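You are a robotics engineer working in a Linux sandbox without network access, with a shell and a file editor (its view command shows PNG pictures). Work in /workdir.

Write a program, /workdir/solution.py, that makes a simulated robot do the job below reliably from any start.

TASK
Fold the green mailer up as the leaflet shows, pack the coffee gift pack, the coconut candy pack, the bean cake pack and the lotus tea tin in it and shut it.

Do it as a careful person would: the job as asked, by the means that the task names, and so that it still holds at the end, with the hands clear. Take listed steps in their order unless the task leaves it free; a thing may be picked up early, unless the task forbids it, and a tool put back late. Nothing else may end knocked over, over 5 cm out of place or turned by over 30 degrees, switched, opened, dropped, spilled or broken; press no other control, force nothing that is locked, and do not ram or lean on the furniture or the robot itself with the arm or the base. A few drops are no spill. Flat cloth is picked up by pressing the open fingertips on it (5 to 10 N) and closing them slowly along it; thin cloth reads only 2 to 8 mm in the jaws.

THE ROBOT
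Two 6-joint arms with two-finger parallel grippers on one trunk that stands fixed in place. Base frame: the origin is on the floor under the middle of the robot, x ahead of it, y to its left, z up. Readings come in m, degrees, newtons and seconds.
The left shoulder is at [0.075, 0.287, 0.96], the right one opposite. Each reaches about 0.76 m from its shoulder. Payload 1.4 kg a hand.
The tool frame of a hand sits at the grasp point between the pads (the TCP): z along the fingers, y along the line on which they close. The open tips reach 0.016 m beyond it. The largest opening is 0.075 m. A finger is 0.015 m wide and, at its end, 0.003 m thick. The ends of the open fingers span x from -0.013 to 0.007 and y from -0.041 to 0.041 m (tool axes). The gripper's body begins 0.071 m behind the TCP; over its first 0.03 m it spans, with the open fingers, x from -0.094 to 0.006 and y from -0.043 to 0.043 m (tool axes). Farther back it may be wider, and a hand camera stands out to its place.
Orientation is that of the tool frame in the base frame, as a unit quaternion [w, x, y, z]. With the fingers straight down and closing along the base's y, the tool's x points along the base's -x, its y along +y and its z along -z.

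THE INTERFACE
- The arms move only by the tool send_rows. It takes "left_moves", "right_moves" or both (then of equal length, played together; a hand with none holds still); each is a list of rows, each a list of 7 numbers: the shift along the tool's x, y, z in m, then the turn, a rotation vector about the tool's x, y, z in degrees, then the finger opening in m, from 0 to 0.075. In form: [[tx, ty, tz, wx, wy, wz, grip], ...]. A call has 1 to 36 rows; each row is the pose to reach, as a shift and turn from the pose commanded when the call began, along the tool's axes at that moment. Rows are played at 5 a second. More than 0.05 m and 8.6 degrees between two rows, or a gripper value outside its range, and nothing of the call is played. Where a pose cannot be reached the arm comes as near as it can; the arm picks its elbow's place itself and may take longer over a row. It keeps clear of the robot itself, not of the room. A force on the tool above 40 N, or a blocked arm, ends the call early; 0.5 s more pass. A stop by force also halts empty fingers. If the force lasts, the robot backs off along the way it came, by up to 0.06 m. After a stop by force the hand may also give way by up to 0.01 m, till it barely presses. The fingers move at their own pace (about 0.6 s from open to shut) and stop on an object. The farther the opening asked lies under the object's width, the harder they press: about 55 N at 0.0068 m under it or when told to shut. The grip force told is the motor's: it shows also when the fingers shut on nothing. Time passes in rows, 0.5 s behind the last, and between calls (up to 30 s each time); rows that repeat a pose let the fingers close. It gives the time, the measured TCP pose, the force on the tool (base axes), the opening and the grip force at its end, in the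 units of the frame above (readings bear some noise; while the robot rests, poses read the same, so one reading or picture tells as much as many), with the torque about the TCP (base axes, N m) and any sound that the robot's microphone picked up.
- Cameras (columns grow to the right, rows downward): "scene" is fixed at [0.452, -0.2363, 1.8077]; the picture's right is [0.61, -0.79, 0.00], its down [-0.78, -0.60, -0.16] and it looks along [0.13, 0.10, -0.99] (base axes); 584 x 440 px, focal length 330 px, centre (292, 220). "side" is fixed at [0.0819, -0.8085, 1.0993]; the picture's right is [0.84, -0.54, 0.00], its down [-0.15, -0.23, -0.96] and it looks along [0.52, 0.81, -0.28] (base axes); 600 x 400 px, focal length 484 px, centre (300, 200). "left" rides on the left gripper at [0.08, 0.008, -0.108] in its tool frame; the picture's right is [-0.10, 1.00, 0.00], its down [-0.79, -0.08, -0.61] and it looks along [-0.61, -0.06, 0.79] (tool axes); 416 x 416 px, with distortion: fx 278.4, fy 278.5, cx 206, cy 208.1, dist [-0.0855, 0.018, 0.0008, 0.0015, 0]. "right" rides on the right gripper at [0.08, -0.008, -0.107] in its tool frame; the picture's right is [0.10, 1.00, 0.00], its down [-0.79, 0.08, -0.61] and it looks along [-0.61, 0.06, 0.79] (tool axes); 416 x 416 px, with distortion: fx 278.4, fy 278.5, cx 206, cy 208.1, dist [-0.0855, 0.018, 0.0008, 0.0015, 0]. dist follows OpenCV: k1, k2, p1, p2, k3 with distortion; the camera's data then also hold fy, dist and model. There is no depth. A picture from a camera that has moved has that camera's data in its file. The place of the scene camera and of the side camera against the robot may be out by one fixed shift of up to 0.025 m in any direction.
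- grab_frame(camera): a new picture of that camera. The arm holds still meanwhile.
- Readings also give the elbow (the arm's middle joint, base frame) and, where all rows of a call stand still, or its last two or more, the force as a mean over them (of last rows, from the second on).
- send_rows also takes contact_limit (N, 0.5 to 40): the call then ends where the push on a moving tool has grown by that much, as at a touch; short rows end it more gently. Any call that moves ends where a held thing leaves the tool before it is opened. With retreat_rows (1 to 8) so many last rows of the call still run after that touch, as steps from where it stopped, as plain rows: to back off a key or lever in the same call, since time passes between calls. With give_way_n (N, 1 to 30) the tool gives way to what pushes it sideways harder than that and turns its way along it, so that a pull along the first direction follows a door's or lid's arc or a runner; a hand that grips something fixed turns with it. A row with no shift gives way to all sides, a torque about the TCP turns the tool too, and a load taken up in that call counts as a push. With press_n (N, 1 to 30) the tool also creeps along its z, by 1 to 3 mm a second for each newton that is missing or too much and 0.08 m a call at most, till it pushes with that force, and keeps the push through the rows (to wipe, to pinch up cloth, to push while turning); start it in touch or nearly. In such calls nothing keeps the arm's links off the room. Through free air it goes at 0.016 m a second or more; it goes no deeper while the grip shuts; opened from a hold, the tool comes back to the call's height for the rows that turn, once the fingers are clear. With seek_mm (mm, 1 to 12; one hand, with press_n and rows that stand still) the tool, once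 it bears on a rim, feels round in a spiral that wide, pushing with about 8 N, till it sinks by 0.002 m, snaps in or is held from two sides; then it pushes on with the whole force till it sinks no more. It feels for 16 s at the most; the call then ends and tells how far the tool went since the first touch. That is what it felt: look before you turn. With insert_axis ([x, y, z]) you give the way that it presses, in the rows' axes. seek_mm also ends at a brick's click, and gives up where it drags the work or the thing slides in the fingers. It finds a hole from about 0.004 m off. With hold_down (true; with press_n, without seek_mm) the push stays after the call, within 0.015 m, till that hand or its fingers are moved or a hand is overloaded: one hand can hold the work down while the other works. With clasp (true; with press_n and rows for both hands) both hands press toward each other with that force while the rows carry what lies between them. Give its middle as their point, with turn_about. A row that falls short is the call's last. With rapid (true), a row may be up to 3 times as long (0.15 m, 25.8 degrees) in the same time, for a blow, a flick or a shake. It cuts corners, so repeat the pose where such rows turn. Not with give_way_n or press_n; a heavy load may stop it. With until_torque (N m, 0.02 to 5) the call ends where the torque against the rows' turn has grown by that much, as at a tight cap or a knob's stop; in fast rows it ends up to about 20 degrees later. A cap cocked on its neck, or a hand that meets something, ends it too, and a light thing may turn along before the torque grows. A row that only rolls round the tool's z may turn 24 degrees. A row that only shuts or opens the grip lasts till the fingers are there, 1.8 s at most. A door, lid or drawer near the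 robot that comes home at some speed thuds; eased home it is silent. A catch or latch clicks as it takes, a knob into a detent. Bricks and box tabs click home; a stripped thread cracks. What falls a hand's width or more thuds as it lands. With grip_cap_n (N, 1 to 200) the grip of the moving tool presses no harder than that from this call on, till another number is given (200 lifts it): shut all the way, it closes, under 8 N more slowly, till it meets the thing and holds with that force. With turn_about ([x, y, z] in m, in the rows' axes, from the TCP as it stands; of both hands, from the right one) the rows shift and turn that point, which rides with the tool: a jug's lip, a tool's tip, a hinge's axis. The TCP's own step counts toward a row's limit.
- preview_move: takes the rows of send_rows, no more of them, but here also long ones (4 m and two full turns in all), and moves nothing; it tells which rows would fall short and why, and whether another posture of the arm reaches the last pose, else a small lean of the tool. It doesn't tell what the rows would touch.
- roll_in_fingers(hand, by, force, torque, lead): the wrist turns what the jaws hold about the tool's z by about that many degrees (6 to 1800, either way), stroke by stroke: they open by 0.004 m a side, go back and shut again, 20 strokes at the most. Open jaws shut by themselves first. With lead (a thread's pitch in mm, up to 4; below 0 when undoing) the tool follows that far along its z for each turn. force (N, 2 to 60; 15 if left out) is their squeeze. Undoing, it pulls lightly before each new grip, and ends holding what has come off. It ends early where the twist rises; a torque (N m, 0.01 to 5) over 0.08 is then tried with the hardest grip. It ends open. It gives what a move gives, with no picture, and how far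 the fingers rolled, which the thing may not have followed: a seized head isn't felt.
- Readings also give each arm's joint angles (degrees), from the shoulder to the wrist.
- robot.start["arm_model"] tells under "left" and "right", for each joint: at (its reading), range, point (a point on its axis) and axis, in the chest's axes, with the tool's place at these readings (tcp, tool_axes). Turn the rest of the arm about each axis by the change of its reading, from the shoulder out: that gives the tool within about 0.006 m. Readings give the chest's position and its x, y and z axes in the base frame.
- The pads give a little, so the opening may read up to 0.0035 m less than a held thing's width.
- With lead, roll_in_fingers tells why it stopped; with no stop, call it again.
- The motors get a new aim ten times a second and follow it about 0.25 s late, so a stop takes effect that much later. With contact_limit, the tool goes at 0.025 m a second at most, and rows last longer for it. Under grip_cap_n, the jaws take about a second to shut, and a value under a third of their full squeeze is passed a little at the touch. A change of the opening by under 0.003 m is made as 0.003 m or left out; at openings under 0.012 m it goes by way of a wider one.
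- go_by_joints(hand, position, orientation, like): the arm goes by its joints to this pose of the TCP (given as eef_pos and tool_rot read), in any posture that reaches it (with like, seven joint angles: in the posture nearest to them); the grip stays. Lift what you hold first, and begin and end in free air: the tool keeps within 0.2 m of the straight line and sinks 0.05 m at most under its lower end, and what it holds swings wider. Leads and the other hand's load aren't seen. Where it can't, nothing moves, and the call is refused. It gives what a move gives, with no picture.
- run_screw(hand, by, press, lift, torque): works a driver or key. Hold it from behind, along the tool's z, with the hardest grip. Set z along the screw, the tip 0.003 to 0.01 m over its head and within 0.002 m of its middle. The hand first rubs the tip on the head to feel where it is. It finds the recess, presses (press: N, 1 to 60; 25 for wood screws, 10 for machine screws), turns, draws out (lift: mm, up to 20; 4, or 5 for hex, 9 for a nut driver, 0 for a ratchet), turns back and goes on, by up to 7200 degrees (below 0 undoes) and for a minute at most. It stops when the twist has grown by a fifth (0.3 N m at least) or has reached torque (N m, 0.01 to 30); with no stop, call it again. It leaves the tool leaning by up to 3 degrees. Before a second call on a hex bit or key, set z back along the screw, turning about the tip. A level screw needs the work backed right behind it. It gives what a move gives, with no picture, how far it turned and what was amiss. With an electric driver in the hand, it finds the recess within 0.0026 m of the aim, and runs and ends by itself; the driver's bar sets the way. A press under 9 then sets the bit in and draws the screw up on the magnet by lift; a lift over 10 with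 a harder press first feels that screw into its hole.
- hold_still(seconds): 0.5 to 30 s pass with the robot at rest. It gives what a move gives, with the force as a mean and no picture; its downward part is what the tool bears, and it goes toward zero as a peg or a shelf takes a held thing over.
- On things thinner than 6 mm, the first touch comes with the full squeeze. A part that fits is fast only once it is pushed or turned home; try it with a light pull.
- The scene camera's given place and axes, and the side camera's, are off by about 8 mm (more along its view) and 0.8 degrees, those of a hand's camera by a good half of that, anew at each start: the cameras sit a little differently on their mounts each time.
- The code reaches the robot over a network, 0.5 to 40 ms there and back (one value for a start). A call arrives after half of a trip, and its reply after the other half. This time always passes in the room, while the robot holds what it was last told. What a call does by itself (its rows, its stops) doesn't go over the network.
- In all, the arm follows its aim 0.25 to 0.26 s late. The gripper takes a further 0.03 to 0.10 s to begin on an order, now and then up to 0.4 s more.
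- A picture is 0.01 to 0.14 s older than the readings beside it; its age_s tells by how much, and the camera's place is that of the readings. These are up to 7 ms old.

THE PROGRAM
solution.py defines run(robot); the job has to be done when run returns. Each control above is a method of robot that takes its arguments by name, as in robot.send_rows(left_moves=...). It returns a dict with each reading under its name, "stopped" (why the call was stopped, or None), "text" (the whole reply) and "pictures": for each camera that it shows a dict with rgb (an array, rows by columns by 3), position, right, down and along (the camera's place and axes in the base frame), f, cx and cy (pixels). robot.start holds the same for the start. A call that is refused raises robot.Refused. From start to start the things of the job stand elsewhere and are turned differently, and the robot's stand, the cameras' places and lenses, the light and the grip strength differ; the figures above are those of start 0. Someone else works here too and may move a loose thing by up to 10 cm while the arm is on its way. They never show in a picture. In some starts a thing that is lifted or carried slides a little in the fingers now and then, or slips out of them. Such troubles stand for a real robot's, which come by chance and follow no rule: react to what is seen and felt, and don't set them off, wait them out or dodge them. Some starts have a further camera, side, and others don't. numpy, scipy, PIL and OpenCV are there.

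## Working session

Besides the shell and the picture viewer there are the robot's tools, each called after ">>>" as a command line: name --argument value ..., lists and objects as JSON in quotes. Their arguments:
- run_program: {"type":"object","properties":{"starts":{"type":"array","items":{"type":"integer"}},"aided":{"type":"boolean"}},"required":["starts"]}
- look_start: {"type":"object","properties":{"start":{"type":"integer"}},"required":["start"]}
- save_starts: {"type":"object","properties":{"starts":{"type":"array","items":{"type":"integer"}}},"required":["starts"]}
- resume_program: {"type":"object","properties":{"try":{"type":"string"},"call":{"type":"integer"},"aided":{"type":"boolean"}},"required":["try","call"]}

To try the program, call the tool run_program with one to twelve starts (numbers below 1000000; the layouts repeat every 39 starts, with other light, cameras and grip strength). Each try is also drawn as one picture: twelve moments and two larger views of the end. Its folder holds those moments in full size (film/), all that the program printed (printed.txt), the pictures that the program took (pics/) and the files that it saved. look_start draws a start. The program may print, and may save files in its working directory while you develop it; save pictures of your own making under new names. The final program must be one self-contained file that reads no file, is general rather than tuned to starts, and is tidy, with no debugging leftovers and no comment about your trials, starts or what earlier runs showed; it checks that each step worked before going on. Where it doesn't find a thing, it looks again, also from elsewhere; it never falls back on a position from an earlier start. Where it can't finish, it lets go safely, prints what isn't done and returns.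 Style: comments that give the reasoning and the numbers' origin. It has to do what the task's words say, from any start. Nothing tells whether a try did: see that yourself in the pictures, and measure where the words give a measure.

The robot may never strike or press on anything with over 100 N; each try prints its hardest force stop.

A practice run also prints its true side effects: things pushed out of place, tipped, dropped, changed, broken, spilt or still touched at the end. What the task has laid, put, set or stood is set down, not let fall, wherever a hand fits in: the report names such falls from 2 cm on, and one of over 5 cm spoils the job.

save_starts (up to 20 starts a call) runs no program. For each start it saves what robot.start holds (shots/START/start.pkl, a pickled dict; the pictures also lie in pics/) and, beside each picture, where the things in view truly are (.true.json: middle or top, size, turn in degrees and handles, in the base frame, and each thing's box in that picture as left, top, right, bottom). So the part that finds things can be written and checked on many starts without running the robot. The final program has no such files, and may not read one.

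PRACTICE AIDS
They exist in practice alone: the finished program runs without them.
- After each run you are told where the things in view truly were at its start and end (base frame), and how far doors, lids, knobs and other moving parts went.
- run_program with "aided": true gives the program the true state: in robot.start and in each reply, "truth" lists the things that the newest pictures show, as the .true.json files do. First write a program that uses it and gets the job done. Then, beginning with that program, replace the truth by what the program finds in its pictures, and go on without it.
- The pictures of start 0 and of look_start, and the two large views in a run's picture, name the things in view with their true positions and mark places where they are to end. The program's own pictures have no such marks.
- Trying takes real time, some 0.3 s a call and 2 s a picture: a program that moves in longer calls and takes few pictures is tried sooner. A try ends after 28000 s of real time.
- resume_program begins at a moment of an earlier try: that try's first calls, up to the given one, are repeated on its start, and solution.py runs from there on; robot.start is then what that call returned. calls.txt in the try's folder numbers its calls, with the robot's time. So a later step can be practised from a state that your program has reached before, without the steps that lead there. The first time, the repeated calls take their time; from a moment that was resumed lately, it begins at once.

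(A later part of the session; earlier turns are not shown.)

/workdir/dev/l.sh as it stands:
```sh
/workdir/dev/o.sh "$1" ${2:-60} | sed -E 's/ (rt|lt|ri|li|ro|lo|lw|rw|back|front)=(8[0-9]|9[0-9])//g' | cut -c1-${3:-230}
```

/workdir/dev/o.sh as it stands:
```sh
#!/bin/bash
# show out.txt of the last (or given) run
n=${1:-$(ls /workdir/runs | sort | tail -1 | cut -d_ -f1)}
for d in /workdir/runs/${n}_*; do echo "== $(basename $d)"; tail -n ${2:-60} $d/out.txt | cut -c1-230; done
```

View /workdir/runs/078_start17/film.png

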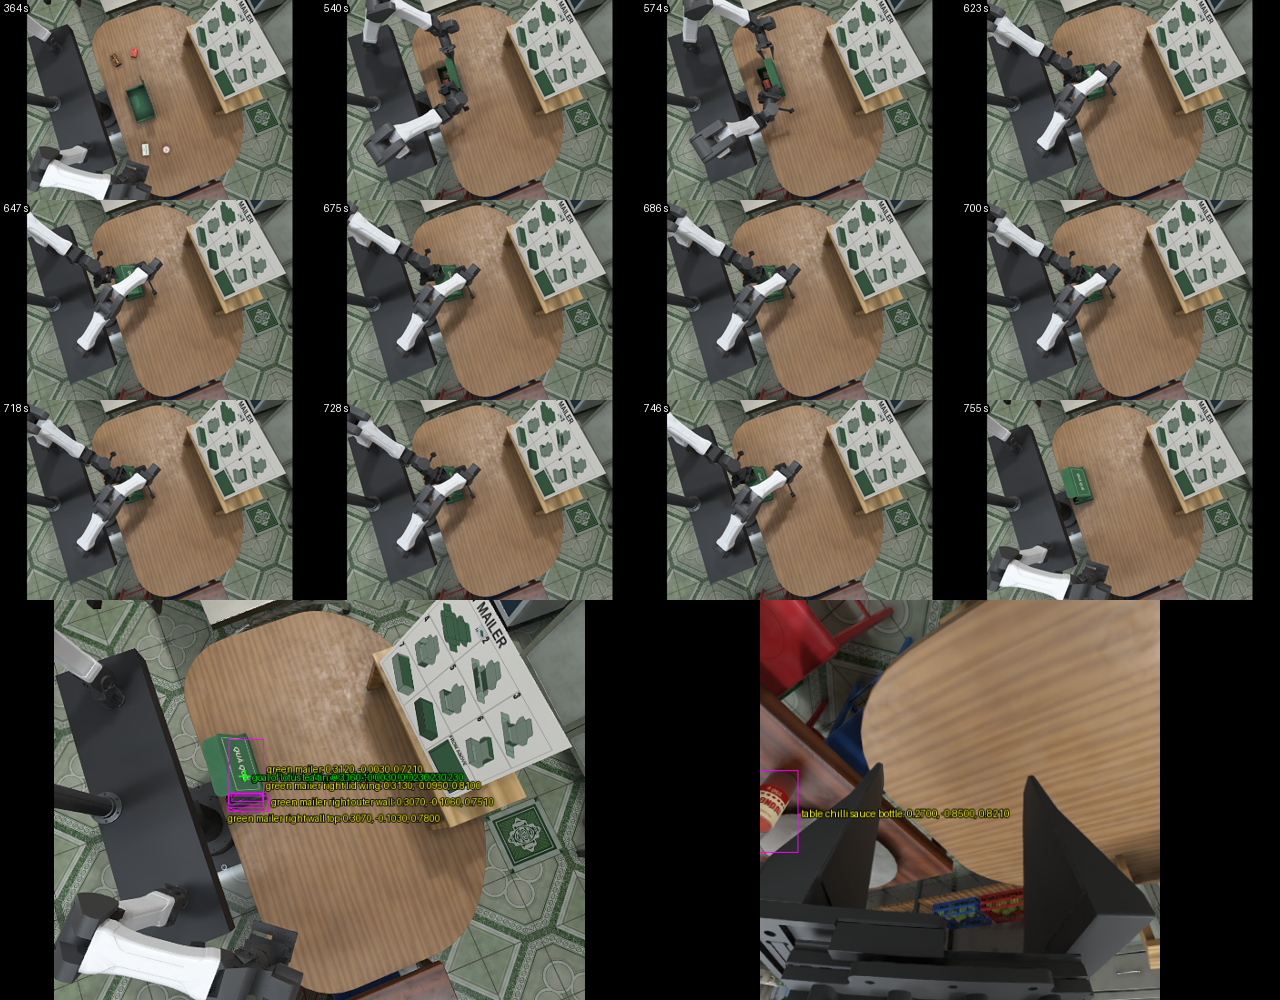

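```bash
cd /workdir; cat src/d_see.py src/e_cal.py
```

```text
# ---------------------------------------------------------------- seeing the mailer

def given_camera(data):
    U, _, V = np.linalg.svd(np.column_stack([data['right'], data['down'], data['along']]))
    return pose(np.array(data['position']) * 1000, U @ V)


class Picture:
    def __init__(self, data, camera, cast=(0.0, 0.0, 0.0), slack=(0.0, 0.0)):
        self.camera, self.slack = camera, slack
        self.rgb = data['rgb']
        self.focal = np.array([data['f'], data.get('fy', data['f'])])
        self.centre = np.array([data['cx'], data['cy']])
        self.dist = np.array(data.get('dist', np.zeros(5)), float)
        # Ratios of colours do not change in shadow, and a colour cast only shifts their logarithms.
        # Measured log(G/R): card 0.41, table -0.22; log(G/B): 0.28 for both; the grey arms have 0.
        self.logs = np.log(cv2.GaussianBlur(self.rgb.astype(np.float32), (0, 0), 0.6) + 8) - np.float32(cast)
        self.green = self.logs[..., 1] - self.logs[..., 0]
        self.yellow = self.logs[..., 1] - self.logs[..., 2]
        card = (self.green > 0.22) & (self.yellow > 0.08) & (self.logs[..., 1] > 3.5)
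        table = (self.green < -0.06) & (self.yellow > 0.12) & (self.logs[..., 1] > 3.7)
        self.evidence = card.astype(np.float32) - table

    def colour_cast(self):
        """What this camera adds to the logarithms of R, G and B, judged by the card's colour."""
        inside = cv2.erode((self.evidence > 0).astype(np.uint8), np.ones((15, 15))) > 0
        return np.array([0.41 - np.median(self.green[inside]), 0.0, 0.28 - np.median(self.yellow[inside])])

    def project(self, points, camera=None):
        local = apply(inverse(self.camera if camera is None else camera), points)
        x, y = (local[..., i] / np.maximum(local[..., 2], 5.0) for i in (0, 1))
        k1, k2, p1, p2, k3 = self.dist
        r = np.minimum(x * x + y * y, 2.0)
        gain = 1 + r * (k1 + r * (k2 + r * k3))
        x, y = np.clip(x, -9, 9), np.clip(y, -9, 9)
        bent = np.stack([x * gain + 2 * p1 * x * y + p2 * (r + 2 * x * x),
                         y * gain + p1 * (r + 2 * y * y) + 2 * p2 * x * y], -1)
        return self.centre + self.focal * bent

    def silhouette(self, mailer, camera=None):
        mask = np.zeros(self.green.shape, np.uint8)
        for name, frame in mailer.frames().items():
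            outline = self.project(apply(frame, OUTLINES[name]), camera)
            cv2.fillPoly(mask, [np.round(outline * 8).astype(np.int32)], 1, shift=3)
        return mask


def outline_points(corners, spacing):
    """Points along a closed outline, and the direction of the outline at each."""
    points, ways = [], []
    for a, b in zip(corners, corners[1:] + corners[:1]):
        a, b = np.array([*a, 0.0]), np.array([*b, 0.0])
        count = max(1, round(np.linalg.norm(b - a) / spacing))
        points += [a + (b - a) * i / count for i in range(count)]
        ways += [(b - a) / count] * count
    return np.array(points), np.array(ways)


OUTLINES = {name: outline_points(panel[3], 15)[0] + (0, 0, CARD / 2) for name, panel in PANELS.items()}
EDGES = {name: outline_points(panel[3], 4) for name, panel in PANELS.items()}


def search(picture, mailer, reach, turns):
    """The place within `reach` and among these turns where the mailer's shape covers most card
    and least table. Picture and shape are both laid flat on the table, 3 mm a cell."""
    cell, margin = 3.0, round(reach / 3.0)
    steps = cell * np.arange(-105 - margin, 106 + margin)
    grid = np.stack([*np.meshgrid(steps, steps, indexing='ij'), np.zeros((len(steps),) * 2)], -1)
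    grid += mailer.place[:3, 3]
    pixels = picture.project(grid).astype(np.float32)
    pixels[apply(inverse(picture.camera), grid)[..., 2] < 20] = -9
    seen = cv2.remap(picture.evidence, pixels[..., 0], pixels[..., 1], cv2.INTER_LINEAR)
    flat = max(map(abs, mailer.folds.values())) < 10
    inner = np.ascontiguousarray(pixels[margin:-margin, margin:-margin])
    best = (-np.inf, None)
    for angle in turns:
        turned = Mailer(mailer.place @ pose(R=rot_z(angle)), mailer.folds)
        if flat:    # drawn from above, so that parts outside the picture are there too
            shape = np.zeros(inner.shape[:2], np.float32)
            for name, frame in turned.frames().items():
                corners = (apply(frame, OUTLINES[name]) - mailer.place[:3, 3])[:, 1::-1] / cell + 105
                cv2.fillPoly(shape, [np.round(corners * 8).astype(np.int32)], 1.0, shift=3)
        else:
            shape = cv2.remap(picture.silhouette(turned).astype(np.float32), inner[..., 0], inner[..., 1],
                              cv2.INTER_LINEAR)
        scores = cv2.matchTemplate(seen, shape, cv2.TM_CCORR)
        at = np.array(np.unravel_index(scores.argmax(), scores.shape))
        if scores.max() > best[0]:
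            best = (scores.max(), pose([*(cell * (at - margin)), 0]) @ turned.place)
    return Mailer(best[1], mailer.folds)


class Fit:
    """Fits the mailer's outline to the borders between card and table in some pictures.

    The spreads say what may change and by about how much: the mailer's place (mm, degrees), creases
    by name (degrees), and each picture's camera (its `slack`). `pixels`: how far off it may start."""

    def __init__(self, pictures, mailer, place=(0, 0), folds=None, pixels=8):
        self.pictures, self.start, self.names = pictures, mailer, list(folds or {})
        self.spread = np.array([place[0], place[0], place[1]] + [folds[name] for name in self.names]
                               + [v for p in pictures for v in [p.slack[0]] * 3 + [math.radians(p.slack[1])] * 3], float)
        x = np.zeros(len(self.spread))      # in units of the spreads
        for reach in (pixels, pixels, 0.6 * pixels + 1, 0.3 * pixels + 2, 3, 3):
            cameras, mailer = self.state(x)
            samples, normals, misses, denied = zip(*[borders(p, c, mailer, reach) for p, c in zip(pictures, cameras)])
            normals, misses, at = np.vstack(normals), np.concatenate(misses), self.locate(x, samples)
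            slopes = np.column_stack([((self.locate(x + 1e-3 * e, samples) - at) * normals).sum(1) / 1e-3
                                      for e in np.eye(len(x))])
            step = np.zeros(len(x))
            for _ in range(8):
                # Neighbouring samples share their errors, so each counts as if 1.5 pixels uncertain.
                weights = 1 / (1 + ((misses - slopes @ step) / max(0.6, reach / 4)) ** 2) / 1.5 ** 2
                known = slopes.T @ (slopes * weights[:, None]) + np.eye(len(x))
                step = np.linalg.solve(known, slopes.T @ (weights * misses) - x)
            x += step
        self.cameras, self.mailer = self.state(x)
        self.covariance = np.linalg.inv(known) * np.outer(self.spread, self.spread)
        self.doubt = dict(zip(['x', 'y', 'yaw'] + self.names, np.sqrt(np.diag(self.covariance))))
        self.matched, self.denied = int((np.abs(misses - slopes @ step) < 1.2).sum()), sum(denied)

    def state(self, x):
        x, folds = x * self.spread, dict(self.start.folds)
        for name, change in zip(self.names, x[3:]):
            folds[name] += change
        cameras = [p.camera @ nudge(v) for p, v in zip(self.pictures, x[3 + len(self.names):].reshape(-1, 6))]
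        return cameras, Mailer(self.start.place @ pose((x[0], x[1], 0), rot_z(x[2])), folds)

    def locate(self, x, samples):
        cameras, mailer = self.state(x)
        frames = np.array(list(mailer.frames().values()))
        return np.vstack([p.project(on_panels(frames, *s), c) for p, c, s in zip(self.pictures, cameras, samples)])


def on_panels(frames, panels, points):
    return np.einsum('nij,nj->ni', frames[panels, :3, :3], points) + frames[panels, :3, 3]


def borders(picture, camera, mailer, reach):
    """Outline points that stand against the table, their outward normals in the picture, and
    how many pixels farther out the card really ends."""
    frames, panels, points, ways = np.array(list(mailer.frames().values())), [], [], []
    for index, (name, frame) in enumerate(zip(PANELS, frames)):
        # The cut edges are dark: the green ends where the face turned to the camera does.
        height = CARD * (apply(inverse(frame), camera[:3, 3])[2] > CARD / 2)
        edge = EDGES[name][0] + EDGES[name][1] / 2 + (0, 0, height)
        before = apply(inverse(camera) @ frame, edge)[:, 2] > 30
        panels += [index] * before.sum()
        points.append(edge[before])
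        ways.append(EDGES[name][1][before])
    panels, points = np.array(panels, int), np.vstack(points)
    at = picture.project(on_panels(frames, panels, points), camera)
    along = unit(picture.project(on_panels(frames, panels, points + np.vstack(ways) / 10), camera) - at)
    normals = np.column_stack([along[:, 1], -along[:, 0]])

    def read(image, offsets, order):
        spots = at[:, None] + np.asarray(offsets, float)[None, :, None] * normals[:, None]
        return map_coordinates(image, [spots[..., 1], spots[..., 0]], order=order, output=float)

    covered = read(picture.silhouette(mailer, camera), (-4, -2.2, 2.2, 4), 0)
    outward = covered[:, 1] - covered[:, 2]
    normals *= outward[:, None]
    free = np.where(outward > 0, covered[:, 3], covered[:, 0]) == 0
    keep = (outward != 0) & free & ((at > 3) & (at < np.array(picture.green.shape[::-1]) - 4)).all(1)
    panels, points, at, normals = panels[keep], points[keep], at[keep], normals[keep]

    offsets = np.arange(-round(reach) - 3.5, round(reach) + 3.6, 0.5)
    green, kind = read(picture.green, offsets, 1), read(picture.evidence, offsets, 1)
    drop = green[:, 5:-9] - green[:, 9:-5]
    drop *= (np.maximum(kind[:, 1:-13], kind[:, 3:-11]) > 0.5) & (np.minimum(kind[:, 11:-3], kind[:, 14:]) < -0.5)
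    rows = np.arange(len(at))
    best = np.clip((drop * (1 - 0.3 * np.abs(offsets[7:-7]) / reach)).argmax(1), 1, drop.shape[1] - 2)
    a, b, c = (drop[rows, best + i] for i in (-1, 0, 1))
    misses = offsets[best + 7] + 0.5 * np.clip(0.5 * (a - c) / np.minimum(a - 2 * b + c, -1e-6), -1, 1)
    found = b > 0.15
    # Where the same colour lies on both sides, the picture denies that an edge is here.
    middle = len(offsets) // 2
    denied = int((~found & (kind[:, middle - 5] * kind[:, middle + 5] > 0.5)).sum())
    return (panels[found], points[found]), normals[found], misses[found], denied


# ---------------------------------------------------------------- calibration on the flat blank

def parking(side):
    """Out of the scene camera's way, and still over the work table."""
    s = SIGN[side]
    return Aim((250, s * 470, 950), lean(s * 45, 10, s * 35), OPEN)


def park(body, *sides):
    for _ in range(3):
        if body.travel(**{side: parking(side) for side in sides or SIGN}):
            return
    raise Failed('the hands cannot get clear of the work')


def agrees(fit, least):
    return fit.matched >= least and fit.denied <= 0.15 * fit.matched


def apart(a, b):
    """How far the blank's ends are from each other in two places."""
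    ends = [(250, 0, 0), (0, 220, 0), (0, -220, 0)]
    return np.linalg.norm(apply(a, ends) - apply(b, ends), axis=1).max()


def find_blank(body):
    """The flat blank as the scene camera shows it, searched for over the whole work area."""
    for _ in range(3):
        picture = body.look('scene')
        guess = search(picture, Mailer(on_table(380, -40, 0)), 240, range(-88, 89, 4))
        picture.slack = (12, 0.8)
        fit = Fit([picture], guess, place=(30, 6))
        if agrees(fit, 150):
            return picture, fit
    raise Failed('the flat mailer is not to be seen')


# Views for the left hand (mirrored for the right): lean toward, tilt, yaw, the fingertips' height,
# and the spot on the blank to look at. They turn every joint both ways.
VIEWS = [(-30, 15, -30, 190, 40, 20), (-40, 45, -40, 120, 80, 0), (-100, 45, -100, 110, 20, -30),
         (-110, 35, -10, 90, 0, -40), (-30, 15, 60, 100, 20, 20), (30, 35, 50, 110, 60, 60),
         (10, 45, -20, 80, 90, 30), (20, 25, -90, 100, 30, 0), (-60, 15, -130, 100, 0, 0),
         (-70, 10, -50, 70, -20, 50), (-60, 50, 20, 110, 60, -20), (0, 20, 0, 130, -20, 0)]


def sight_blank(body, side):
    """Pictures of the blank from many postures; for each, where the camera truly was."""
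    s, arm, blank, sightings = SIGN[side], body.arms[side], body.mailer, []
    for toward, tilt, yaw, height, x, y in VIEWS:
        R = lean(s * toward, tilt, s * yaw)
        # The upper half of the picture is free of the fingers; this is the ray through its middle.
        eye, ray = R @ (80, 0, -124), R @ (-0.33, 0, 1.0)
        for nearer in (0, 40, 80, 120, -40):
            spot = apply(blank.place, (x, s * y, 0)) + nearer * np.array([-0.6, 0.8 * s, 0])
            aim = Aim(spot + ray * (height + eye[2]) / ray[2] - eye, R, 0)
            q, _, room = arm.solve(aim)
            if room > 3 and body.clearance(side, q, 0, None, body.other(side).balls()) > 35:
                break
        else:
            continue
        if len(sightings) == 9 or not body.travel(rest=1, **{side: aim}):
            continue
        picture = body.look(side)
        if not sightings and (picture.evidence > 0).mean() > 0.1:
            body.casts[side] = body.casts[side] + picture.colour_cast()
        given = inverse(arm.tool()) @ picture.camera @ inverse(arm.mount)
        picture.camera = blank.place @ inverse(search(picture, blank, 70, range(-10, 11, 2)).place) @ picture.camera
        picture.slack = (30, 6)
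        for pixels in (14, 5):
            fit = Fit([picture], blank, pixels=pixels)
            picture.camera = fit.cameras[0]
        if agrees(fit, 70):
            sightings.append((arm.loaded_joints(), given, inverse(blank.place) @ picture.camera, fit.covariance[3:, 3:]))
    return sightings


def fit_arms(place, sightings):
    """Each arm's joint offsets, camera mount and seat, and the blank's place, that explain the
    sightings. The spreads are those met in practice."""
    spread = np.concatenate([np.radians([1.2, 0.6, 0.7, 2.5, 1, 2.5]), [3, 3, 5], np.radians([0.35] * 3),
                             [4, 2.5, 1.5], np.radians([0.2, 0.3, 0.05])])
    spread = np.concatenate([spread, spread, [40, 40, 3]])
    scatter = np.diag([0.5] * 3 + [0.002] * 3) ** 2
    weights = {side: [np.linalg.inv(np.linalg.cholesky(one[3] + scatter)) for one in sightings[side]] for side in SIGN}

    def unpack(x):
        x = x * spread
        arms = {side: (v[:6], nudge(v[6:12]), seat_pose(USUAL_SEAT + v[12:])) for side, v in zip(SIGN, (x[:18], x[18:36]))}
        return arms, place @ pose((x[36], x[37], 0), rot_z(x[38]))

    def misfits(x):
        arms, blank = unpack(x)
        out = []
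        for side, (offsets, mount, seat) in arms.items():
            for (q, given, seen, _), weight in zip(sightings[side], weights[side]):
                error = inverse(blank @ seen) @ seat @ forward(side, q + offsets) @ given @ mount
                error = weight @ np.concatenate([error[:3, 3], turn_vector(error[:3, :3])])
                out.append(error / (1 + error @ error / 25) ** 0.25)
        return np.concatenate(out + [x])

    result = least_squares(misfits, np.zeros(39), method='lm', xtol=1e-4, ftol=1e-4)
    return (*unpack(result.x), 2 * result.cost / sum(map(len, sightings.values())))


def calibrate(body):
    """The readings are some degrees off. The blank's outline is known, so pictures of it tell
    where the hands truly are; the scene camera is then fitted to the same blank."""
    park(body)
    picture, before = find_blank(body)
    body.casts['scene'] = picture.colour_cast()
    for _ in range(3):
        body.mailer = Mailer(before.mailer.place)
        sightings = {}
        for side in SIGN:
            sightings[side] = sight_blank(body, side)
            park(body, side)
        picture, after = find_blank(body)
        # It is no yardstick if someone moved it meanwhile.
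        still = apart(after.mailer.place, before.mailer.place) < 4
        before = after
        if still and min(map(len, sightings.values())) >= 5:
            break
    else:
        raise Failed('the hand cameras get no good view of the mailer')
    arms, place, misfit = fit_arms(body.mailer.place, sightings)
    log('calibrated', {k: len(v) for k, v in sightings.items()}, round(misfit, 1))
    for side, arm in body.arms.items():
        arm.offsets, arm.mount, arm.seat = arms[side]
        arm.aim = arm.here()
    body.mailer = Mailer(place)
    given = picture.camera
    picture.camera = place @ inverse(after.mailer.place) @ after.cameras[0]
    body.scene_mount = inverse(given) @ Fit([picture], body.mailer, pixels=4).cameras[0]
```

```bash
cd /workdir; cat src/f_fold.py
```

```text
# ---------------------------------------------------------------- folding

class Half:
    """Steps are written for the mailer's left half, worked by the left hand while the right one
    holds; this mirrors them for the other half."""

    def __init__(self, body, side):
        self.body, self.side, self.s = body, side, SIGN[side]
        self.worker, self.holder = body.arms[side], body.other(side)

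    def aim(self, p, attitude, gap=0.0, force=(0, 0, 0), finger=0):
        """An aim in the mailer's frame. `finger` 1 or -1 picks the pad on that side of the tool's y."""
        place, mirror = self.body.mailer.place, np.array([1, self.s, 1])
        R = attitude if isinstance(attitude, np.ndarray) else lean(*attitude)
        R = place[:3, :3] @ (R * np.outer(mirror, mirror))
        return Aim(apply(place, mirror * p), R, gap, place[:3, :3] @ (mirror * force),
                   TIP + (0, self.s * finger * gap / 2, 0))

    def reached(self, arm):
        """Where the point that an arm last aimed with now is, in the mailer's frame."""
        return apply(inverse(self.body.mailer.place), arm.here(arm.aim.tip).p) * (1, self.s, 1)

    def move(self, work=None, hold=None, **how):
        ways = {arm.side: way for arm, way in ((self.worker, work), (self.holder, hold)) if way}
        return self.body.move(**ways, **how)

    def travel(self, work=None, hold=None):
        for arm, aim in ((self.holder, hold), (self.worker, work)):
            if aim and not self.body.travel(**{arm.side: aim}):
                return False
        return True


def observe(body, cameras=('scene',), **folds):
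    """Brings the mailer's place, and the creases named with their spreads, up to date."""
    folds = {name.replace('_', ' '): spread for name, spread in folds.items()}
    pictures = [body.look(camera) for camera in cameras]
    fit = Fit(pictures, body.mailer, place=(6, 2), folds=folds, pixels=8)
    if not agrees(fit, 60):
        fit = Fit(pictures, search(pictures[0], body.mailer, 130, range(-40, 41, 3)), place=(6, 2), folds=folds)
    body.mailer = fit.mailer
    return fit


def touch_down(aim, force):
    """Aims that bring a fingertip down on a spot and load it. The last millimetres go slowly,
    since a quicker landing is read as a blow."""
    return [aim.but((0, 0, z)) for z in (8, 4.5, 2, 0)] + [aim.but(force=(0, 0, -1.5)), aim.but(force=(0, 0, -force))]


def square_up(body, target, spot=None):
    """Drags the blank with both hands, pressing on two spots, until it lies square at the target."""
    for _ in range(8):
        start = body.mailer.place
        angle, shift = yaw_of(inverse(start) @ target), (target - start)[:3, 3]
        if abs(angle) < 2.5 and np.abs(shift).max() < 9:
            return
        x, y = spot or (np.clip(420 - start[0, 3], 0, 150), 75)
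        spots = {side: np.array([x, y * s, CARD + 1]) for side, s in SIGN.items()}
        share = min(1, 80 / max(np.linalg.norm(apply(target, p) - apply(start, p)) for p in spots.values()))
        goal = pose(start[:3, 3] + share * shift, start[:3, :3] @ rot_z(share * angle))
        above, down, drag, up = {}, {}, {}, {}
        for side, p in spots.items():
            # Card grips the table about as well as the fingertips grip card: it follows by 70 %.
            way = apply(goal, p) - apply(start, p)
            way = way / 0.7 + 4 * unit(way)
            first = Aim(apply(start, p) - 0.15 * way, lean(-90 * SIGN[side], 32, 0), 0)
            last, pull = first.but(way), 2.5 * (unit(way) - UP)
            above[side], down[side] = first.but((0, 0, 25)), touch_down(first, 2.5)
            drag[side] = [first.but(force=pull), last.but(force=pull), last.but(force=-2.5 * UP)]
            up[side] = [last, last.but((0, 0, 25))]
        for side in SIGN:
            body.travel(**{side: above[side]})
        if body.move(**down) and body.move(step=12, **drag):
            body.mailer.place = goal
        body.move(**up)
        observe(body)
        check('slid')
    raise Failed('the blank does not slide square')


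def press(half, p, attitude, gap=0.0, force=12):
    """The holding hand pins the card to the table with its fingertips."""
    spot = half.aim((*p, CARD + 1), attitude, gap)
    half.travel(hold=spot.but((0, 0, 28)))
    half.move(hold=touch_down(spot, force))


def let_go(half, away=(0, 0, 30)):
    light = half.holder.aim.but(force=(0, 0, 0))
    away = half.aim(away, (0, 0, 0)).p - half.body.mailer.place[:3, 3]
    half.move(hold=[light.but(force=-2 * UP), light, light.but(10 * UP), light.but(away)], step=25)


def catch_edge(half, x, y, attitude, gap, push):
    """Nothing gets under a flap that lies flat on the table. So a finger is pressed against its cut
    edge, from outside along y, and takes it up by friction. Returns the finger's y and z at the touch."""
    def pad(y, z, inward=0.0, up=0.0):
        return half.aim((x, y, z), attitude, gap, (0, -inward, up), 1)

    half.travel(pad(y + 10, 30))
    half.move([pad(y + 10, z) for z in (9, 6, 4, 2)] + [pad(y + 10, 2, 0, -1)], rest=1)
    low = half.reached(half.worker)[2]
    # A tip that slides quickly over the table rises and misses the edge; one that starts up quickly loses it.
    half.move([pad(y + 9, low, 0, -1.5), pad(y + 2, low, 2, -1.5), pad(y, low, 4, -1.5), pad(y, low, push + 1, -1.5)],
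              step=1.3, rest=1)
    y = half.reached(half.worker)[1]
    half.move([pad(y, low, push)], rest=1)
    half.move([pad(y, low + 5, push, 0.3)], step=1.25)
    check('edge y %.1f z %.1f' % (y, low))
    return y, low


def lift_wing(half):
    """Bends the lid's wing up far enough for its crease to keep a bend."""
    attitude, radius = (-13, 35, 0), 140 - WING_Y
    y, low = catch_edge(half, 180, 140, attitude, 60, 6)
    half.move([half.aim((180, y - radius + radius * cos(a), low + radius * sin(a)), attitude, 60,
                        rot_x(0.6 * a) @ (0, -6, 1), 1) for a in range(10, 43, 4)], step=5)
    y, z = half.reached(half.worker)[1:]
    half.move([half.worker.aim.but(force=(0, 0, 0))]
              + [half.aim(p, attitude, 60, finger=1) for p in ((180, y + 15, z + 5), (180, 155, z + 15))], step=12)


def between(table, at):
    """Reads a row of numbers off a table {key: row} between its keys."""
    return tuple(np.interp(at, list(table), column) for column in zip(*table.values()))


def fork(half, angle, gap, finger=1, radius=110, y=75, force=(0, 0), at=None):
    """The working hand round the lid from its side. Finger 1 is the one behind the lid; the
    force is given toward the robot and downward."""
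    roll, rise = between({0: (0, -10), 20: (5, -6), 50: (35, 5), 70: (62, 15), 85: (85, 20), 115: (115, 24),
                          135: (135, 30)}, angle)
    R = rot_y(-roll) @ rot_z(-rise) @ lean(-90, np.interp(angle, (0, 20, 50, 80), (66, 75, 82, 90)), 0)
    lid = rot_y(-angle)
    p = np.array([WALL_X, y, CARD / 2]) + lid @ (radius, 0, -finger * CARD / 2)
    return half.aim(p if at is None else at, R, gap, (-force[0], 0, -force[1]), finger)


def fold_back_wall(half):
    press(half, (180, -40), (25, 35, 20), force=9)
    lift_wing(half)
    let_go(half)
    check('wing')
    press(half, (-10, -30), (30, 38, 60), force=10)
    half.travel(fork(half, 0, OPEN, at=(178, 160, 30)))
    half.move([fork(half, 0, OPEN, at=(178, y, z)) for y, z in ((155, 9), (150, 5.5), (145, 3.5))], step=12)
    half.move([fork(half, 0, OPEN, at=p) for p in ((178, 110, 3.5), (172, 75, 5))], step=6)
    check('under')
    half.move([fork(half, a, np.interp(a, (20, 80), (OPEN, 20))) for a in range(5, 91, 5)], step=15)
    check('raised')


def facing(forward, tilt):
    """Jaws that close along x, the fingertips swung forward and toward the middle; the camera is outside."""
    return rot_y(-forward) @ lean(-90, tilt, -90)


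def pinch(half, angle, gap=0, push=0, rise=28, y=72, radius=112):
    """The working hand square on the lid. It pushes along the lid, whose crease would buckle otherwise."""
    along = rot_y(-angle) @ (1, 0, 0)
    return half.aim((WALL_X, y, CARD / 2) + radius * along, rot_y(-angle) @ rot_z(-rise) @ lean(-90, 90, 0), gap, -push * along)


# A wall springs back by 40 % of its fold, so it has to go to 150 degrees to stay upright. From
# 135 on its ears bear on the side flaps. Angles, and the N mm they took in pressing trials:
OVER_FOLD = ((138, 330), (143, 600), (147, 950), (151, 1350))


def crease_back_wall(half):
    """Rolls the lid over with the far hand; the near one, which can push harder, presses the wall."""
    body, near = half.body, Half(half.body, half.holder.side)
    half.move([pinch(half, 90, 20)])
    half.move([pinch(half, 90)], rest=2)
    half.move([pinch(half, 90, push=6)])
    let_go(half, (-20, -40, 50))
    park(body, near.side)
    rolled = [pinch(half, a).but(force=-6 * UP) for a in range(90, 136, 5)]
    half.move(rolled, step=15, rest=1)
    body.mailer.folds['back'] = 135
    observe(body, back=3, lid=3)
    check('over')

    def on(angle, force=0.0, off=0.0):
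        p = (WALL_X, 20, CARD / 2) + rot_y(-angle) @ (50, 0, -4.5 - off)
        return near.aim(p, facing(0, 22), 0, rot_y(-angle - 6) @ UP * force)

    near.travel(on(133, 0, 30))
    near.move([on(133, 0, 4), on(134, 2)], step=5)
    for angle, torque in OVER_FOLD:
        near.move([on(angle + 2, torque / 50)], step=3, rest=2)
        check('press %d' % angle)
    near.move([on(146, 10), on(138, 3), on(133, 0, 8), on(133, 0, 40)], step=10)
    near.move([near.worker.aim.but((0, -20 * half.s, 40))])
    park(body, near.side)
    half.move([aim.but(force=-2 * UP) for aim in rolled[::-1]], step=15)
    half.move([pinch(half, 90), pinch(half, 90, 25)], rest=2)
    body.mailer.folds['back'] = 88
    observe(body, back=4, lid=3)
    check('back')


def fold_front_wall(half, target):
    """The front wall lies flat and nothing gets under it. But with the back wall set, laying the lid
    back tips the floor up, and the near hand can pinch the front wall in the air."""
    body, near = half.body, Half(half.body, half.holder.side)
    half.move([pinch(half, 75, 25, rise=20)] + [fork(half, a, 25, -1) for a in range(65, 24, -5)], step=10, rest=1)
    body.mailer.folds.update(floor=56, back=72, lid=0)
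    observe(body, floor=8, back=8, lid=2)
    tilt, radius = body.mailer.folds['floor'], 44
    check('tipped %.0f' % tilt)

    def grip(tilt, angle, gap=0, radius=radius, down=0):
        p = (WALL_X, 20, CARD / 2) + rot_y(tilt) @ (-2 * WALL_X, 0, 0) + rot_y(angle) @ (-radius, 0, 0)
        return near.aim(p, facing(90 - angle, 22), gap, -down * UP)

    seized = [grip(tilt, tilt, gap, r).but(R=grip(tilt, 64).R) for gap, r in ((OPEN, 95), (OPEN, radius), (0, radius))]
    near.travel(seized[0])
    near.move(seized[1:2], rest=1)
    near.move(seized[2:], rest=3)
    check('gripped')
    body.mailer.place = target
    lowering = ((0.8 * tilt, 66, 35), (0.6 * tilt, 68, 45), (0.45 * tilt, 72, 55), (0.27 * tilt, 76, 65), (8, 80, 72))
    near.move([grip(t, a) for t, a, _ in lowering], [fork(half, lid, 25, 0) for _, _, lid in lowering], step=12)
    near.move([grip(3, 82), grip(0, 85), grip(0, 90, down=5)], [pinch(half, 75, 25, rise=20)], step=4, rest=1)
    body.mailer.folds.update(floor=0, front=90, back=75)
    at = near.reached(near.worker)
    radius = at[2] - CARD / 2
    body.mailer.place = target @ pose((at[0] + WALL_X, 0, 0))
    check('landed')
    half.move([pinch(half, 75, rise=20)], rest=2)
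    half.move([pinch(half, 75, push=7, rise=20)])
    near.move([grip(0, a, 0, radius, 4) for a in (96, 102, 107)], step=6, rest=1)
    check('rolled')

    def on(angle, force, forward=0, gap=40, off=0):
        """The pad that is nearer the robot, on the wall's outer face."""
        p = (-WALL_X, 20, CARD / 2) + rot_y(angle) @ (-radius - 2, 0, -CARD / 2 - off)
        return near.aim(p, facing(forward, 22), gap, rot_y(angle + 5) @ UP * force, -1)

    near.move([on(107, 4, -17, 0), on(112, 4.5, -16, 10), on(118, 5, -13, 22), on(126, 5, -8), on(134, 5.5)], step=3, rest=1)
    check('opened')
    for angle, torque in OVER_FOLD:
        near.move([on(angle + 2, torque / radius)], step=3, rest=2)
        check('press %d' % angle)
    near.move([on(146, 10), on(138, 4), on(125, 2), on(110, 1, gap=60), on(90, 0, gap=60, off=12)], step=10)
    near.move([near.worker.aim.but((0, 0, 45))])
    half.move([pinch(half, 76, rise=20), pinch(half, 86, rise=20), pinch(half, 86, 50, rise=20)], rest=1)
    half.move([pinch(half, 86, 50, rise=20, y=165)])
    park(body)
    body.mailer.folds.update(front=87, back=85)
    observe(body, front=6, back=6, lid=5)
    check('walls')


def wall_grip(half, gap=0, down=0, z=38, tilt=0):
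    """The holding hand on the top of the front wall; `tilt` tips the box about its back edge."""
    p = (WALL_X, -55, 0) + rot_y(tilt) @ (-2 * WALL_X, 0, z)
    return half.aim(p, rot_y(tilt - 2) @ lean(90, 46, 90), gap, -down * UP)


def hold_wall(half, down=10):
    """Pinched and pressed down, the box can neither slide nor turn."""
    half.travel(hold=wall_grip(half, 50, z=85))
    half.move(hold=[wall_grip(half, 50)])
    half.move(hold=[wall_grip(half)], rest=2)
    half.move(hold=[wall_grip(half, down=down)])


def release_wall(half):
    light = half.holder.aim.but(force=(0, 0, 0))
    half.move(hold=[light])
    half.move(hold=[light.but(gap=40)], rest=1)
    half.move(hold=[light.but((0, -20 * half.s, 55), gap=40)])


def fold_ear(half, end):
    """Sweeps the ear at the front (end -1) or back (1) in, and on to 168 degrees; it springs back to 88.
    The fingertips stay low, where they hardly tilt the wall."""
    name = f'{half.side} {"front" if end < 0 else "back"} ear'

    def behind(angle, push=0.0, z=15, off=0, attitude=None):
        along, normal = np.array([-end * sin(angle), cos(angle), 0]), np.array([-end * cos(angle), -sin(angle), 0])
        p = (end * WALL_X, EAR_Y, z) + np.interp(angle, (20, 90), (41, 36)) * along - (4.5 + 2 * sin(angle) ** 2 + off) * normal
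        forward = np.interp(angle, (0, 170), (14, -8)) if end < 0 else 25
        return half.aim(p, attitude or facing(forward, 38), 0, push * normal)

    if end < 0:
        half.travel(behind(-35, z=65))
        half.move([behind(-35)], step=15)
        first = -30
    else:
        # The lid's wing hangs over this ear: a flatter hand has to bring it out from under it first.
        def flat(angle, push=0.0):
            return behind(angle, push, attitude=(np.interp(angle, (20, 85), (-84, -66)), 52, np.interp(angle, (20, 85), (0, 24))))
        out = np.array([0, 35 * half.s, 10])
        half.travel(flat(-35).but(out))
        half.move([flat(-35)], step=15)
        half.move([flat(a, np.interp(a, (0, 30), (0, 1.5))) for a in range(-30, 101, 10)], step=8, rest=1)
        check('stroke')
        half.move([flat(50), flat(50).but(2 * out)], step=20)
        half.body.mailer.folds[name] = 55
        half.travel(behind(45, z=30).but(out))
        half.move([behind(45).but(out / 2), behind(50)], step=12)
        first = 60
    half.move([behind(a, np.interp(a, (0, 30), (0, 1.5))) for a in (*range(first, 161, 10), 168)], step=8, rest=1)
    check('ear')
    half.move([behind(a, off=3) for a in range(150, 89, -20)] + [behind(105, off=22, z=40).but((-end * 10, 0, 0))], step=15)
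    half.body.mailer.folds[name] = 88


def side_jaws(half, y, z, tilt, gap=0.0, force=(0, 0), forward=15):
    """The tip of the inner finger at a side wall; the hand leans forward too, to stay clear of the lid."""
    return half.aim((-20, y, z), rot_y(-forward) @ lean(-90, tilt, 0), gap, (0, *force), -1)


def raise_side(half, hold):
    """Tipping the box takes the side flap off the table, so the fingers can get under it.
    hold(tilt, down) is the aim of the other hand, which has the box in its jaws."""
    def under(angle):
        radius = np.interp(angle, (34, 90), (102, 106))
        return side_jaws(half, SIDE_Y + radius * cos(angle) + 4 * sin(angle), radius * sin(angle) + 1,
                         np.interp(angle, (20, 90), (45, 30)), force=(-0.6 * sin(angle), 0.6 * cos(angle)))

    half.travel(side_jaws(half, 243, 30, 45))
    half.move(hold=[hold(0, 0)])
    half.move([side_jaws(half, 238, 8, 47)], [hold(t, 0) for t in (5, 10, 15)], step=10, rest=1)
    check('tipped')
    half.move([side_jaws(half, 216, 7, 47), under(9), under(14)], step=6)
    check('under')
    half.move([under(18), under(22), under(26)], [hold(t, 0) for t in (10, 5, 0)], step=10)
    half.move(hold=[hold(0, 10)])
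    half.move([under(a) for a in range(34, 91, 8)], step=12)
    check('%s up' % half.side)


def roll_side(half):
    """Rolls the inner wall over the ears and works its tabs into their slots. True if they clicked."""
    def over(angle):
        """The inner wall is this far from upright. The outer finger stays behind the outer wall."""
        radius, tilt = np.interp(angle, (0, 90), (42, 36)), np.interp(angle, (90, 120, 145, 160), (30, 20, 10, 0))
        normal = np.array([-cos(angle), -sin(angle)])
        y, z = (np.interp(angle, (0, 110), (SIDE_Y, 96.5)), 60) + radius * np.array([-sin(angle), cos(angle)]) - 3 * normal
        outside = SIDE_Y + np.interp(angle, (0, 40, 110, 160), (2, 12, 12, 4))
        force = np.interp(angle, (60, 120), (1.3, 2.5)) * normal * (angle < 100, 1)
        return side_jaws(half, y, z, tilt, max(0, outside - y) / cos(tilt), force, np.interp(angle, (100, 160), (15, 25)))

    def jaws(y, z, tilt, gap=0.0, down=0):
        return side_jaws(half, y, z, tilt, gap, (0, -down), 25)

    half.move([over(a) for a in range(10, 161, 10)], step=7)
    check('%s over' % half.side)
    # The tabs now stand on the floor, 20 degrees short. To pass over it the inner wall must rise by
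    # 3 mm, and then sink by as much into the slots. Shut jaws that roll shift it against the outer wall so.
    clicks, firm, full = half.body.clicks, {'grip_cap_n': 25}, {'grip_cap_n': 200}
    for _ in range(3):
        half.move([jaws(82, 30, -20, 34)], swing=4, rest=1, options=full)
        half.move([jaws(84, 30, -20)], rest=3, options=firm)
        half.move([jaws(90, 31, -10), jaws(94, 31, 0), jaws(95, 31, 4)], swing=3, rest=1)
        check('rolled gap %.1f' % half.worker.gap)
        if half.worker.gap < 12:
            half.move([jaws(93, 31, 2, 13)], rest=1, options=full)
            half.move([jaws(94, 31, 2)], rest=3, options=firm)
            half.move([jaws(95, 29, -20, down=4)], swing=3, rest=2)
            check('down gap %.1f' % half.worker.gap)
        if half.body.clicks > clicks:
            break
    half.move([jaws(80, 31, 0, 40)], rest=1, options=full)
    half.move([jaws(80, 85, 0, 40)])
    check('side')
    half.body.mailer.folds.update({f'{half.side} {name}': 90 for name in ('outer', 'top', 'inner')})
    return half.body.clicks > clicks


def fold_sides(near, far):
    """The first side is folded while the far hand holds the lid upright: a back wall that leans
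    lifts its ear into the way. After that the finished side keeps the wall up."""
    def by_lid(tilt, down, gap=0, y=72):
        return pinch(far, np.interp(tilt, (0, 5, 15), (90, 71, 60)), gap, down, rise=14, y=y)

    far.travel(by_lid(3, 0, 50, 165))
    far.move([by_lid(3, 0, 50)])
    far.move([by_lid(3, 0)], rest=2)
    far.body.mailer.folds['back'] = 88
    raise_side(near, by_lid)
    roll_side(near)
    far.move([by_lid(0, 0), by_lid(1, 0), by_lid(1, 0, 50)], rest=1)
    far.move([by_lid(1, 0, 50, 165)])
    check('first side')
    hold_wall(far)
    raise_side(far, lambda tilt, down: wall_grip(far, 0, down, tilt=tilt))
    roll_side(far)
    release_wall(far)
```

```bash
cd /workdir; dev/l.sh "" 200 | head -75 | cut -c1-190
```

```text
== 078_start17
325  498s seen | | tf=-1 box(399 -163 0 y-3 t0) | est(394 -163 y-3.2)
336  520s middle | | lw=8 box(390 -9 0 y-1 t0) | est(382 -7 y-1.1)
344  538s tuck 20 | l[ 57  72 115] r[ 48 -48 208] | lw=5 tf=12 lid=2 box(387 -6 0 y-4 t0) | est(382 -7 y-1.1)
346  540s tuck 60 | l[ 58  72 114] r[ 28 -47 202] | lw=4 tf=42 lid=3 box(387 -6 0 y-4 t0) | est(382 -7 y-1.1)
348  542s tuck 100 | l[ 58  70 114] r[ 23 -46 181] | lw=4 tf=80 lid=3 box(387 -6 0 y-4 t0) | est(382 -7 y-1.1)
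351  546s tuck | l[ 58  71 114] r[  47 -118  207] | lw=4 lid=2 tf=39 box(387 -6 0 y-3 t0) | est(382 -7 y-1.1)
354  549s at wing | l[ 58  71 115] r[  85 -117  116] | lw=4 lid=2 tf=39 box(387 -7 0 y-3 t0) | est(382 -7 y-1.1)
356  552s wing 40 gap 0.0 | l[ 58  71 115] r[  36 -123  116] | lw=5 rw=38 lid=1 tf=39 box(387 -6 0 y-3 t0) | est(382 -7 y-1.1)
358  554s wing 90 gap 43.8 | l[ 58  70 114] r[ 17 -92 117] | lw=4 lid=1 tf=39 box(387 -7 0 y-3 t0) | est(382 -7 y-1.1)
360  555s wing 130 gap 36.0 | l[ 58  70 114] r[ 32 -68 119] | rw=140 lw=4 lid=1 tf=39 box(388 -7 0 y-2 t0) | est(382 -7 y-1.1)
362  557s wing 170 gap 12.2 | l[ 59  72 115] r[ 50 -60 117] | rw=167 lw=4 tf=36 box(389 -7 1 y-2 t0) | est(382 -7 y-1.1)
364  559s wing | l[ 59  71 115] r[  19 -145  115] | lw=4 tf=36 box(389 -7 0 y-2 t0) | est(382 -7 y-1.1)
370  567s tuck held | l[ 56 168 113] r[ 40 -68 183] | lw=5 tf=47 lid=3 box(390 -7 0 y-2 t0) | est(382 -7 y-1.1)
373  570s at wing | l[ 84 118 116] r[ 40 -68 183] | lw=5 tf=47 lid=3 box(390 -7 0 y-2 t0) | est(382 -7 y-1.1)
375  572s wing 40 gap 0.0 | l[ 34 123 115] r[ 40 -67 183] | lw=41 tf=47 lid=3 box(390 -7 0 y-1 t0) | est(382 -7 y-1.1)
377  574s wing 90 gap 44.1 | l[ 19  93 117] r[ 38 -66 183] | tf=47 lid=3 box(389 -7 0 y-1 t0) | est(382 -7 y-1.1)
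379  575s wing 130 gap 35.4 | l[ 32  69 119] r[ 38 -66 183] | lw=141 tf=46 lid=4 box(389 -7 0 y-1 t0) | est(382 -7 y-1.1)
381  577s wing 170 gap 9.6 | l[ 49  61 115] r[ 40 -68 183] | lw=169 lid=2 tf=48 box(390 -7 1 y-2 t0) | est(382 -7 y-1.1)
383  579s wing | l[ 19 145 115] r[ 40 -68 183] | tf=48 lid=2 box(390 -8 0 y-2 t0) | est(382 -7 y-1.1)
385  581s creased | l[ 19 145 115] r[  39 -128  184] | tf=39 lid=2 box(390 -8 0 y-2 t0) | est(382 -7 y-1.1)
checkpoint creased call 385
lid fits [(10, 41, 472, 5), (12, 43, 437, 7), (12, 43, 440, 7), (12, 42, 440, 9), (75, 60, 302, 100), (91, 88, 468, 42)]
388  588s lid seen | | box(390 -8 0 y-2 t0) | est(382 -6 y-0.6)
396  607s landed | l[-22   3 185] r[ -9 -66 175] | tf=45 lid=21 box(390 -8 0 y-1 t0) | est(382 -6 y-0.6)
399  612s handed | l[-59   6 133] r[ -11 -127  167] | tf=61 lid=43 box(390 -8 0 y-1 t0) | est(382 -6 y-0.6)
402  618s stop | l[-61   7 132] r[73 27  5] | tf=58 lid=45 box(389 -8 0 y-1 t0) | est(382 -6 y-0.6)
404  620s bend 50 65 e[0.3 0.4] f[ 1.8 -2.5] | l[-63  10 114] r[73 27  5] | tf=64 lid=51 box(390 -8 0 y-2 t0) | est(382 -6 y-0.6)
406  622s bend 53 78 e[-2.1 -0.9] f[ 4.  -3.1] | l[-59   9 102] r[73 27  5] | tf=80 lid=52 box(390 -8 0 y-2 t0) | est(382 -6 y-0.6)
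408  623s bend 54 90 e[-0.1  0.8] f[ 3.9 -3.2] | l[-56   9  93] r[73 27  5] | tf=89 lid=54 box(390 -8 0 y-2 t0) | est(382 -6 y-0.6)
410  624s bend 54 98 e[-1.7  0.2] f[ 4.  -3.1] | l[-50   9  90] r[73 27  5] | tf=99 lid=54 box(390 -8 0 y-2 t0) | est(382 -6 y-0.6)
   !! 411 stopped stopped in row 4 (left hand): the held thing left the tool; the commanded pose is now the measured one
413  627s bend 54 100 e[-7.5 -2.4] f[ 2.4 -2.7] | l[-43   8  92] r[75 26  5] | tf=106 lid=54 box(391 -9 0 y-2 t0) | est(382 -6 y-0.6)
415  628s bend 54 100 e[0.1 3.4] f[ 1.1 -3.1] | l[-50  12  87] r[74 27  5] | tf=94 lid=61 box(391 -8 0 y-2 t0) | est(382 -6 y-0.6)
417  630s bend 54 100 e[0.6 3.5] f[ 1.2 -2.5] | l[-51  12  86] r[74 27  5] | tf=92 lid=61 box(391 -8 0 y-2 t0) | est(382 -6 y-0.6)
419  632s bend 56 104 e[4.1 4.8] f[ 1.4 -1.9] | l[-53  12  80] r[74 26  5] | tf=89 lid=65 box(391 -8 0 y-2 t0) | est(382 -6 y-0.6)
421  633s bend 56 104 e[3.2 3.7] f[ 2.1 -1. ] | l[-52  13  81] r[74 26  5] | tf=91 lid=64 box(391 -8 0 y-2 t0) | est(382 -6 y-0.6)
423  634s bend 56 104 e[-0.2  0.8] f[ 2.7 -0.4] | l[-49  13  84] r[74 26  5] | tf=96 lid=62 box(391 -8 0 y-2 t0) | est(382 -6 y-0.6)
425  635s bend 59 106 e[ 0.4 -1.6] f[ 2.8 -0.1] | l[-49  13  81] r[74 26  5] | tf=97 lid=64 box(391 -8 0 y-2 t0) | est(382 -6 y-0.6)
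427  637s bend 62 106 e[2.5 1.1] f[ 3.  -0.2] | l[-52  10  73] r[74 27  5] | tf=92 lid=70 box(391 -8 0 y-2 t0) | est(382 -6 y-0.6)
429  638s bend 66 105 e[ 0.9 -1.5] f[3.6 0.2] | l[-52  11  68] r[74 27  5] | tf=91 lid=73 box(391 -8 0 y-2 t0) | est(382 -6 y-0.6)
431  642s pressed | l[-29  13  68] r[75 27  5] | tf=46 lid=86 box(391 -8 0 y-3 t0) | est(382 -6 y-0.6)
435  647s off | l[-48  12 144] r[74 21 33] | tf=55 lid=50 box(388 -8 0 y-4 t0) | est(382 -6 y-0.6)
lid fits [(4, 48, 204, 228), (59, 50, 402, 0), (59, 52, 364, 15), (60, 50, 396, 0), (61, 51, 399, 1), (63, 54, 383, 1)]
440  655s lid seen | | box(383 -13 0 y-6 t0) | est(376 -11 y-4.5)
443  664s landed | l[-81  15  92] | tf=58 lid=56 box(383 -13 0 y-6 t0) | est(376 -11 y-4.5)
445  666s handed | l[-68  17 118] | tf=58 lid=46 box(383 -13 0 y-6 t0) | est(376 -11 y-4.5)
448  674s stop | l[-68  16 119] r[70 27  5] | tf=58 lid=45 box(382 -12 0 y-6 t0) | est(376 -11 y-4.5)
450  675s bend 50 65 e[0.2 7.9] f[ 1.8 -2.5] | l[-64  18 107] r[70 27  5] | tf=58 lid=45 box(382 -12 0 y-6 t0) | est(376 -11 y-4.5)
452  676s bend 50 65 e[-1.2  6.1] f[ 1.8 -1.2] | l[-62  18 109] r[70 27  5] | tf=58 lid=44 box(382 -12 0 y-6 t0) | est(376 -11 y-4.5)
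454  678s bend 50 65 e[-1.8  3. ] f[ 1.6 -0.1] | l[-61  16 112] r[70 27  5] | tf=57 lid=43 box(382 -12 0 y-6 t0) | est(376 -11 y-4.5)
456  679s bend 53 78 e[-5.4  1.5] f[ 3.5 -0.2] | l[-56  16 100] r[71 27  5] | tf=69 lid=43 box(382 -12 0 y-6 t0) | est(376 -11 y-4.5)
458  680s bend 53 78 e[-5.4  1.5] f[2.6 0. ] | l[-56  14 100] r[71 27  5] | tf=68 lid=43 box(382 -12 0 y-6 t0) | est(376 -11 y-4.5)
460  681s bend 53 78 e[-4.1  1. ] f[1.6 0.3] | l[-57  13 100] r[71 27  5] | tf=67 lid=43 box(382 -12 0 y-6 t0) | est(376 -11 y-4.5)
462  683s bend 54 90 e[-0.5  0.3] f[1.2 0.5] | l[-56  12  93] r[71 27  5] | tf=72 lid=44 box(382 -13 0 y-6 t0) | est(376 -11 y-4.5)
464  684s bend 54 98 e[-9.7 -8.3] f[1.2 0.5] | l[-41   6  99] r[73 26  5] | tf=88 lid=37 box(380 -15 0 y-5 t0) | est(376 -11 y-4.5)
466  686s bend 54 98 e[ 0.6 -1.3] f[-0.5 -0.9] | l[-52   6  92] r[73 26  5] | tf=79 lid=44 box(380 -16 0 y-6 t0) | est(376 -11 y-4.5)
468  688s bend 54 100 e[-20.7 -18. ] f[-1.6 -0.8] | l[-29  -1 108] r[73 26  5] | tf=100 lid=29 box(372 -19 0 y-5 t0) | est(376 -11 y-4.5)
470  689s bend 54 100 e[-19.4 -18.1] f[-5.1 -3.9] | l[-30  -3 108] r[73 26  5] | tf=100 lid=30 box(372 -19 0 y-5 t0) | est(376 -11 y-4.5)
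   !! 471 stopped stopped in row 3 (left hand): the arm was blocked; the commanded pose is now the measured one
472  691s bend 54 100 e[-21.3 -19. ] f[-8.4 -6.9] | l[-28   0 109] r[74 30 11] | tf=104 lid=27 box(368 -19 1 y-5 t0) | est(376 -11 y-4.5)
   !! 473 stopped stopped in row 9 (left hand): the arm was blocked; the commanded pose is now the measured one
474  693s bend 56 104 e[-20.1 -24.6] f[-11.9 -10.1] | l[-28  -1 110] r[76 30 10] | tf=103 lid=28 box(369 -19 1 y-5 t1) | est(376 -11 y-4.5)
   !! 475 stopped stopped in row 11 (left hand): the arm was blocked; the commanded pose is now the measured one
476  697s bend 56 104 e[-17.9 -22.9] f[-15.3 -14.3] | l[-30  -1 108] r[75 30 10] | tf=103 lid=28 box(368 -19 0 y-4 t0) | est(376 -11 y-4.5)
   !! 477 stopped stopped in row 11 (left hand): the arm was blocked; the commanded pose is now the measured one
478  700s bend 56 104 e[-18.7 -23.2] f[-18.3 -18.2] | l[-29  -2 108] r[75 30 10] | tf=103 lid=28 box(369 -19 0 y-4 t0) | est(376 -11 y-4.5)
   !! 479 stopped stopped in row 12 (left hand): the arm was blocked; the commanded pose is now the measured one
480  703s bend 59 106 e[-19.3 -28.7] f[-21.3 -22. ] | l[-28  -2 108] r[75 30 10] | tf=103 lid=29 box(369 -19 1 y-4 t0) | est(376 -11 y-4.5)
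   !! 481 stopped stopped in row 12 (left hand): the arm was blocked; the commanded pose is now the measured one
482  707s bend 59 106 e[-19.9 -27.7] f[-24.6 -26.9] | l[-28  -3 107] r[75 30 10] | tf=103 lid=29 box(371 -20 1 y-4 t0) | est(376 -11 y-4.5)
   !! 483 stopped stopped in row 12 (left hand): the arm was blocked; the commanded pose is now the measured one
484  710s bend 59 106 e[-21.4 -27. ] f[-28.  -31.6] | l[-26  -4 106] r[75 30 10] | tf=103 lid=30 box(373 -21 1 y-4 t0) | est(376 -11 y-4.5)
   !! 485 stopped stopped in row 13 (left hand): the arm was blocked; the commanded pose is now the measured one
486  714s bend 62 106 e[-23.2 -31.5] f[-31.5 -36. ] | l[-25  -4 105] r[75 30 10] | tf=103 lid=30 box(374 -22 1 y-4 t0) | est(376 -11 y-4.5)
```

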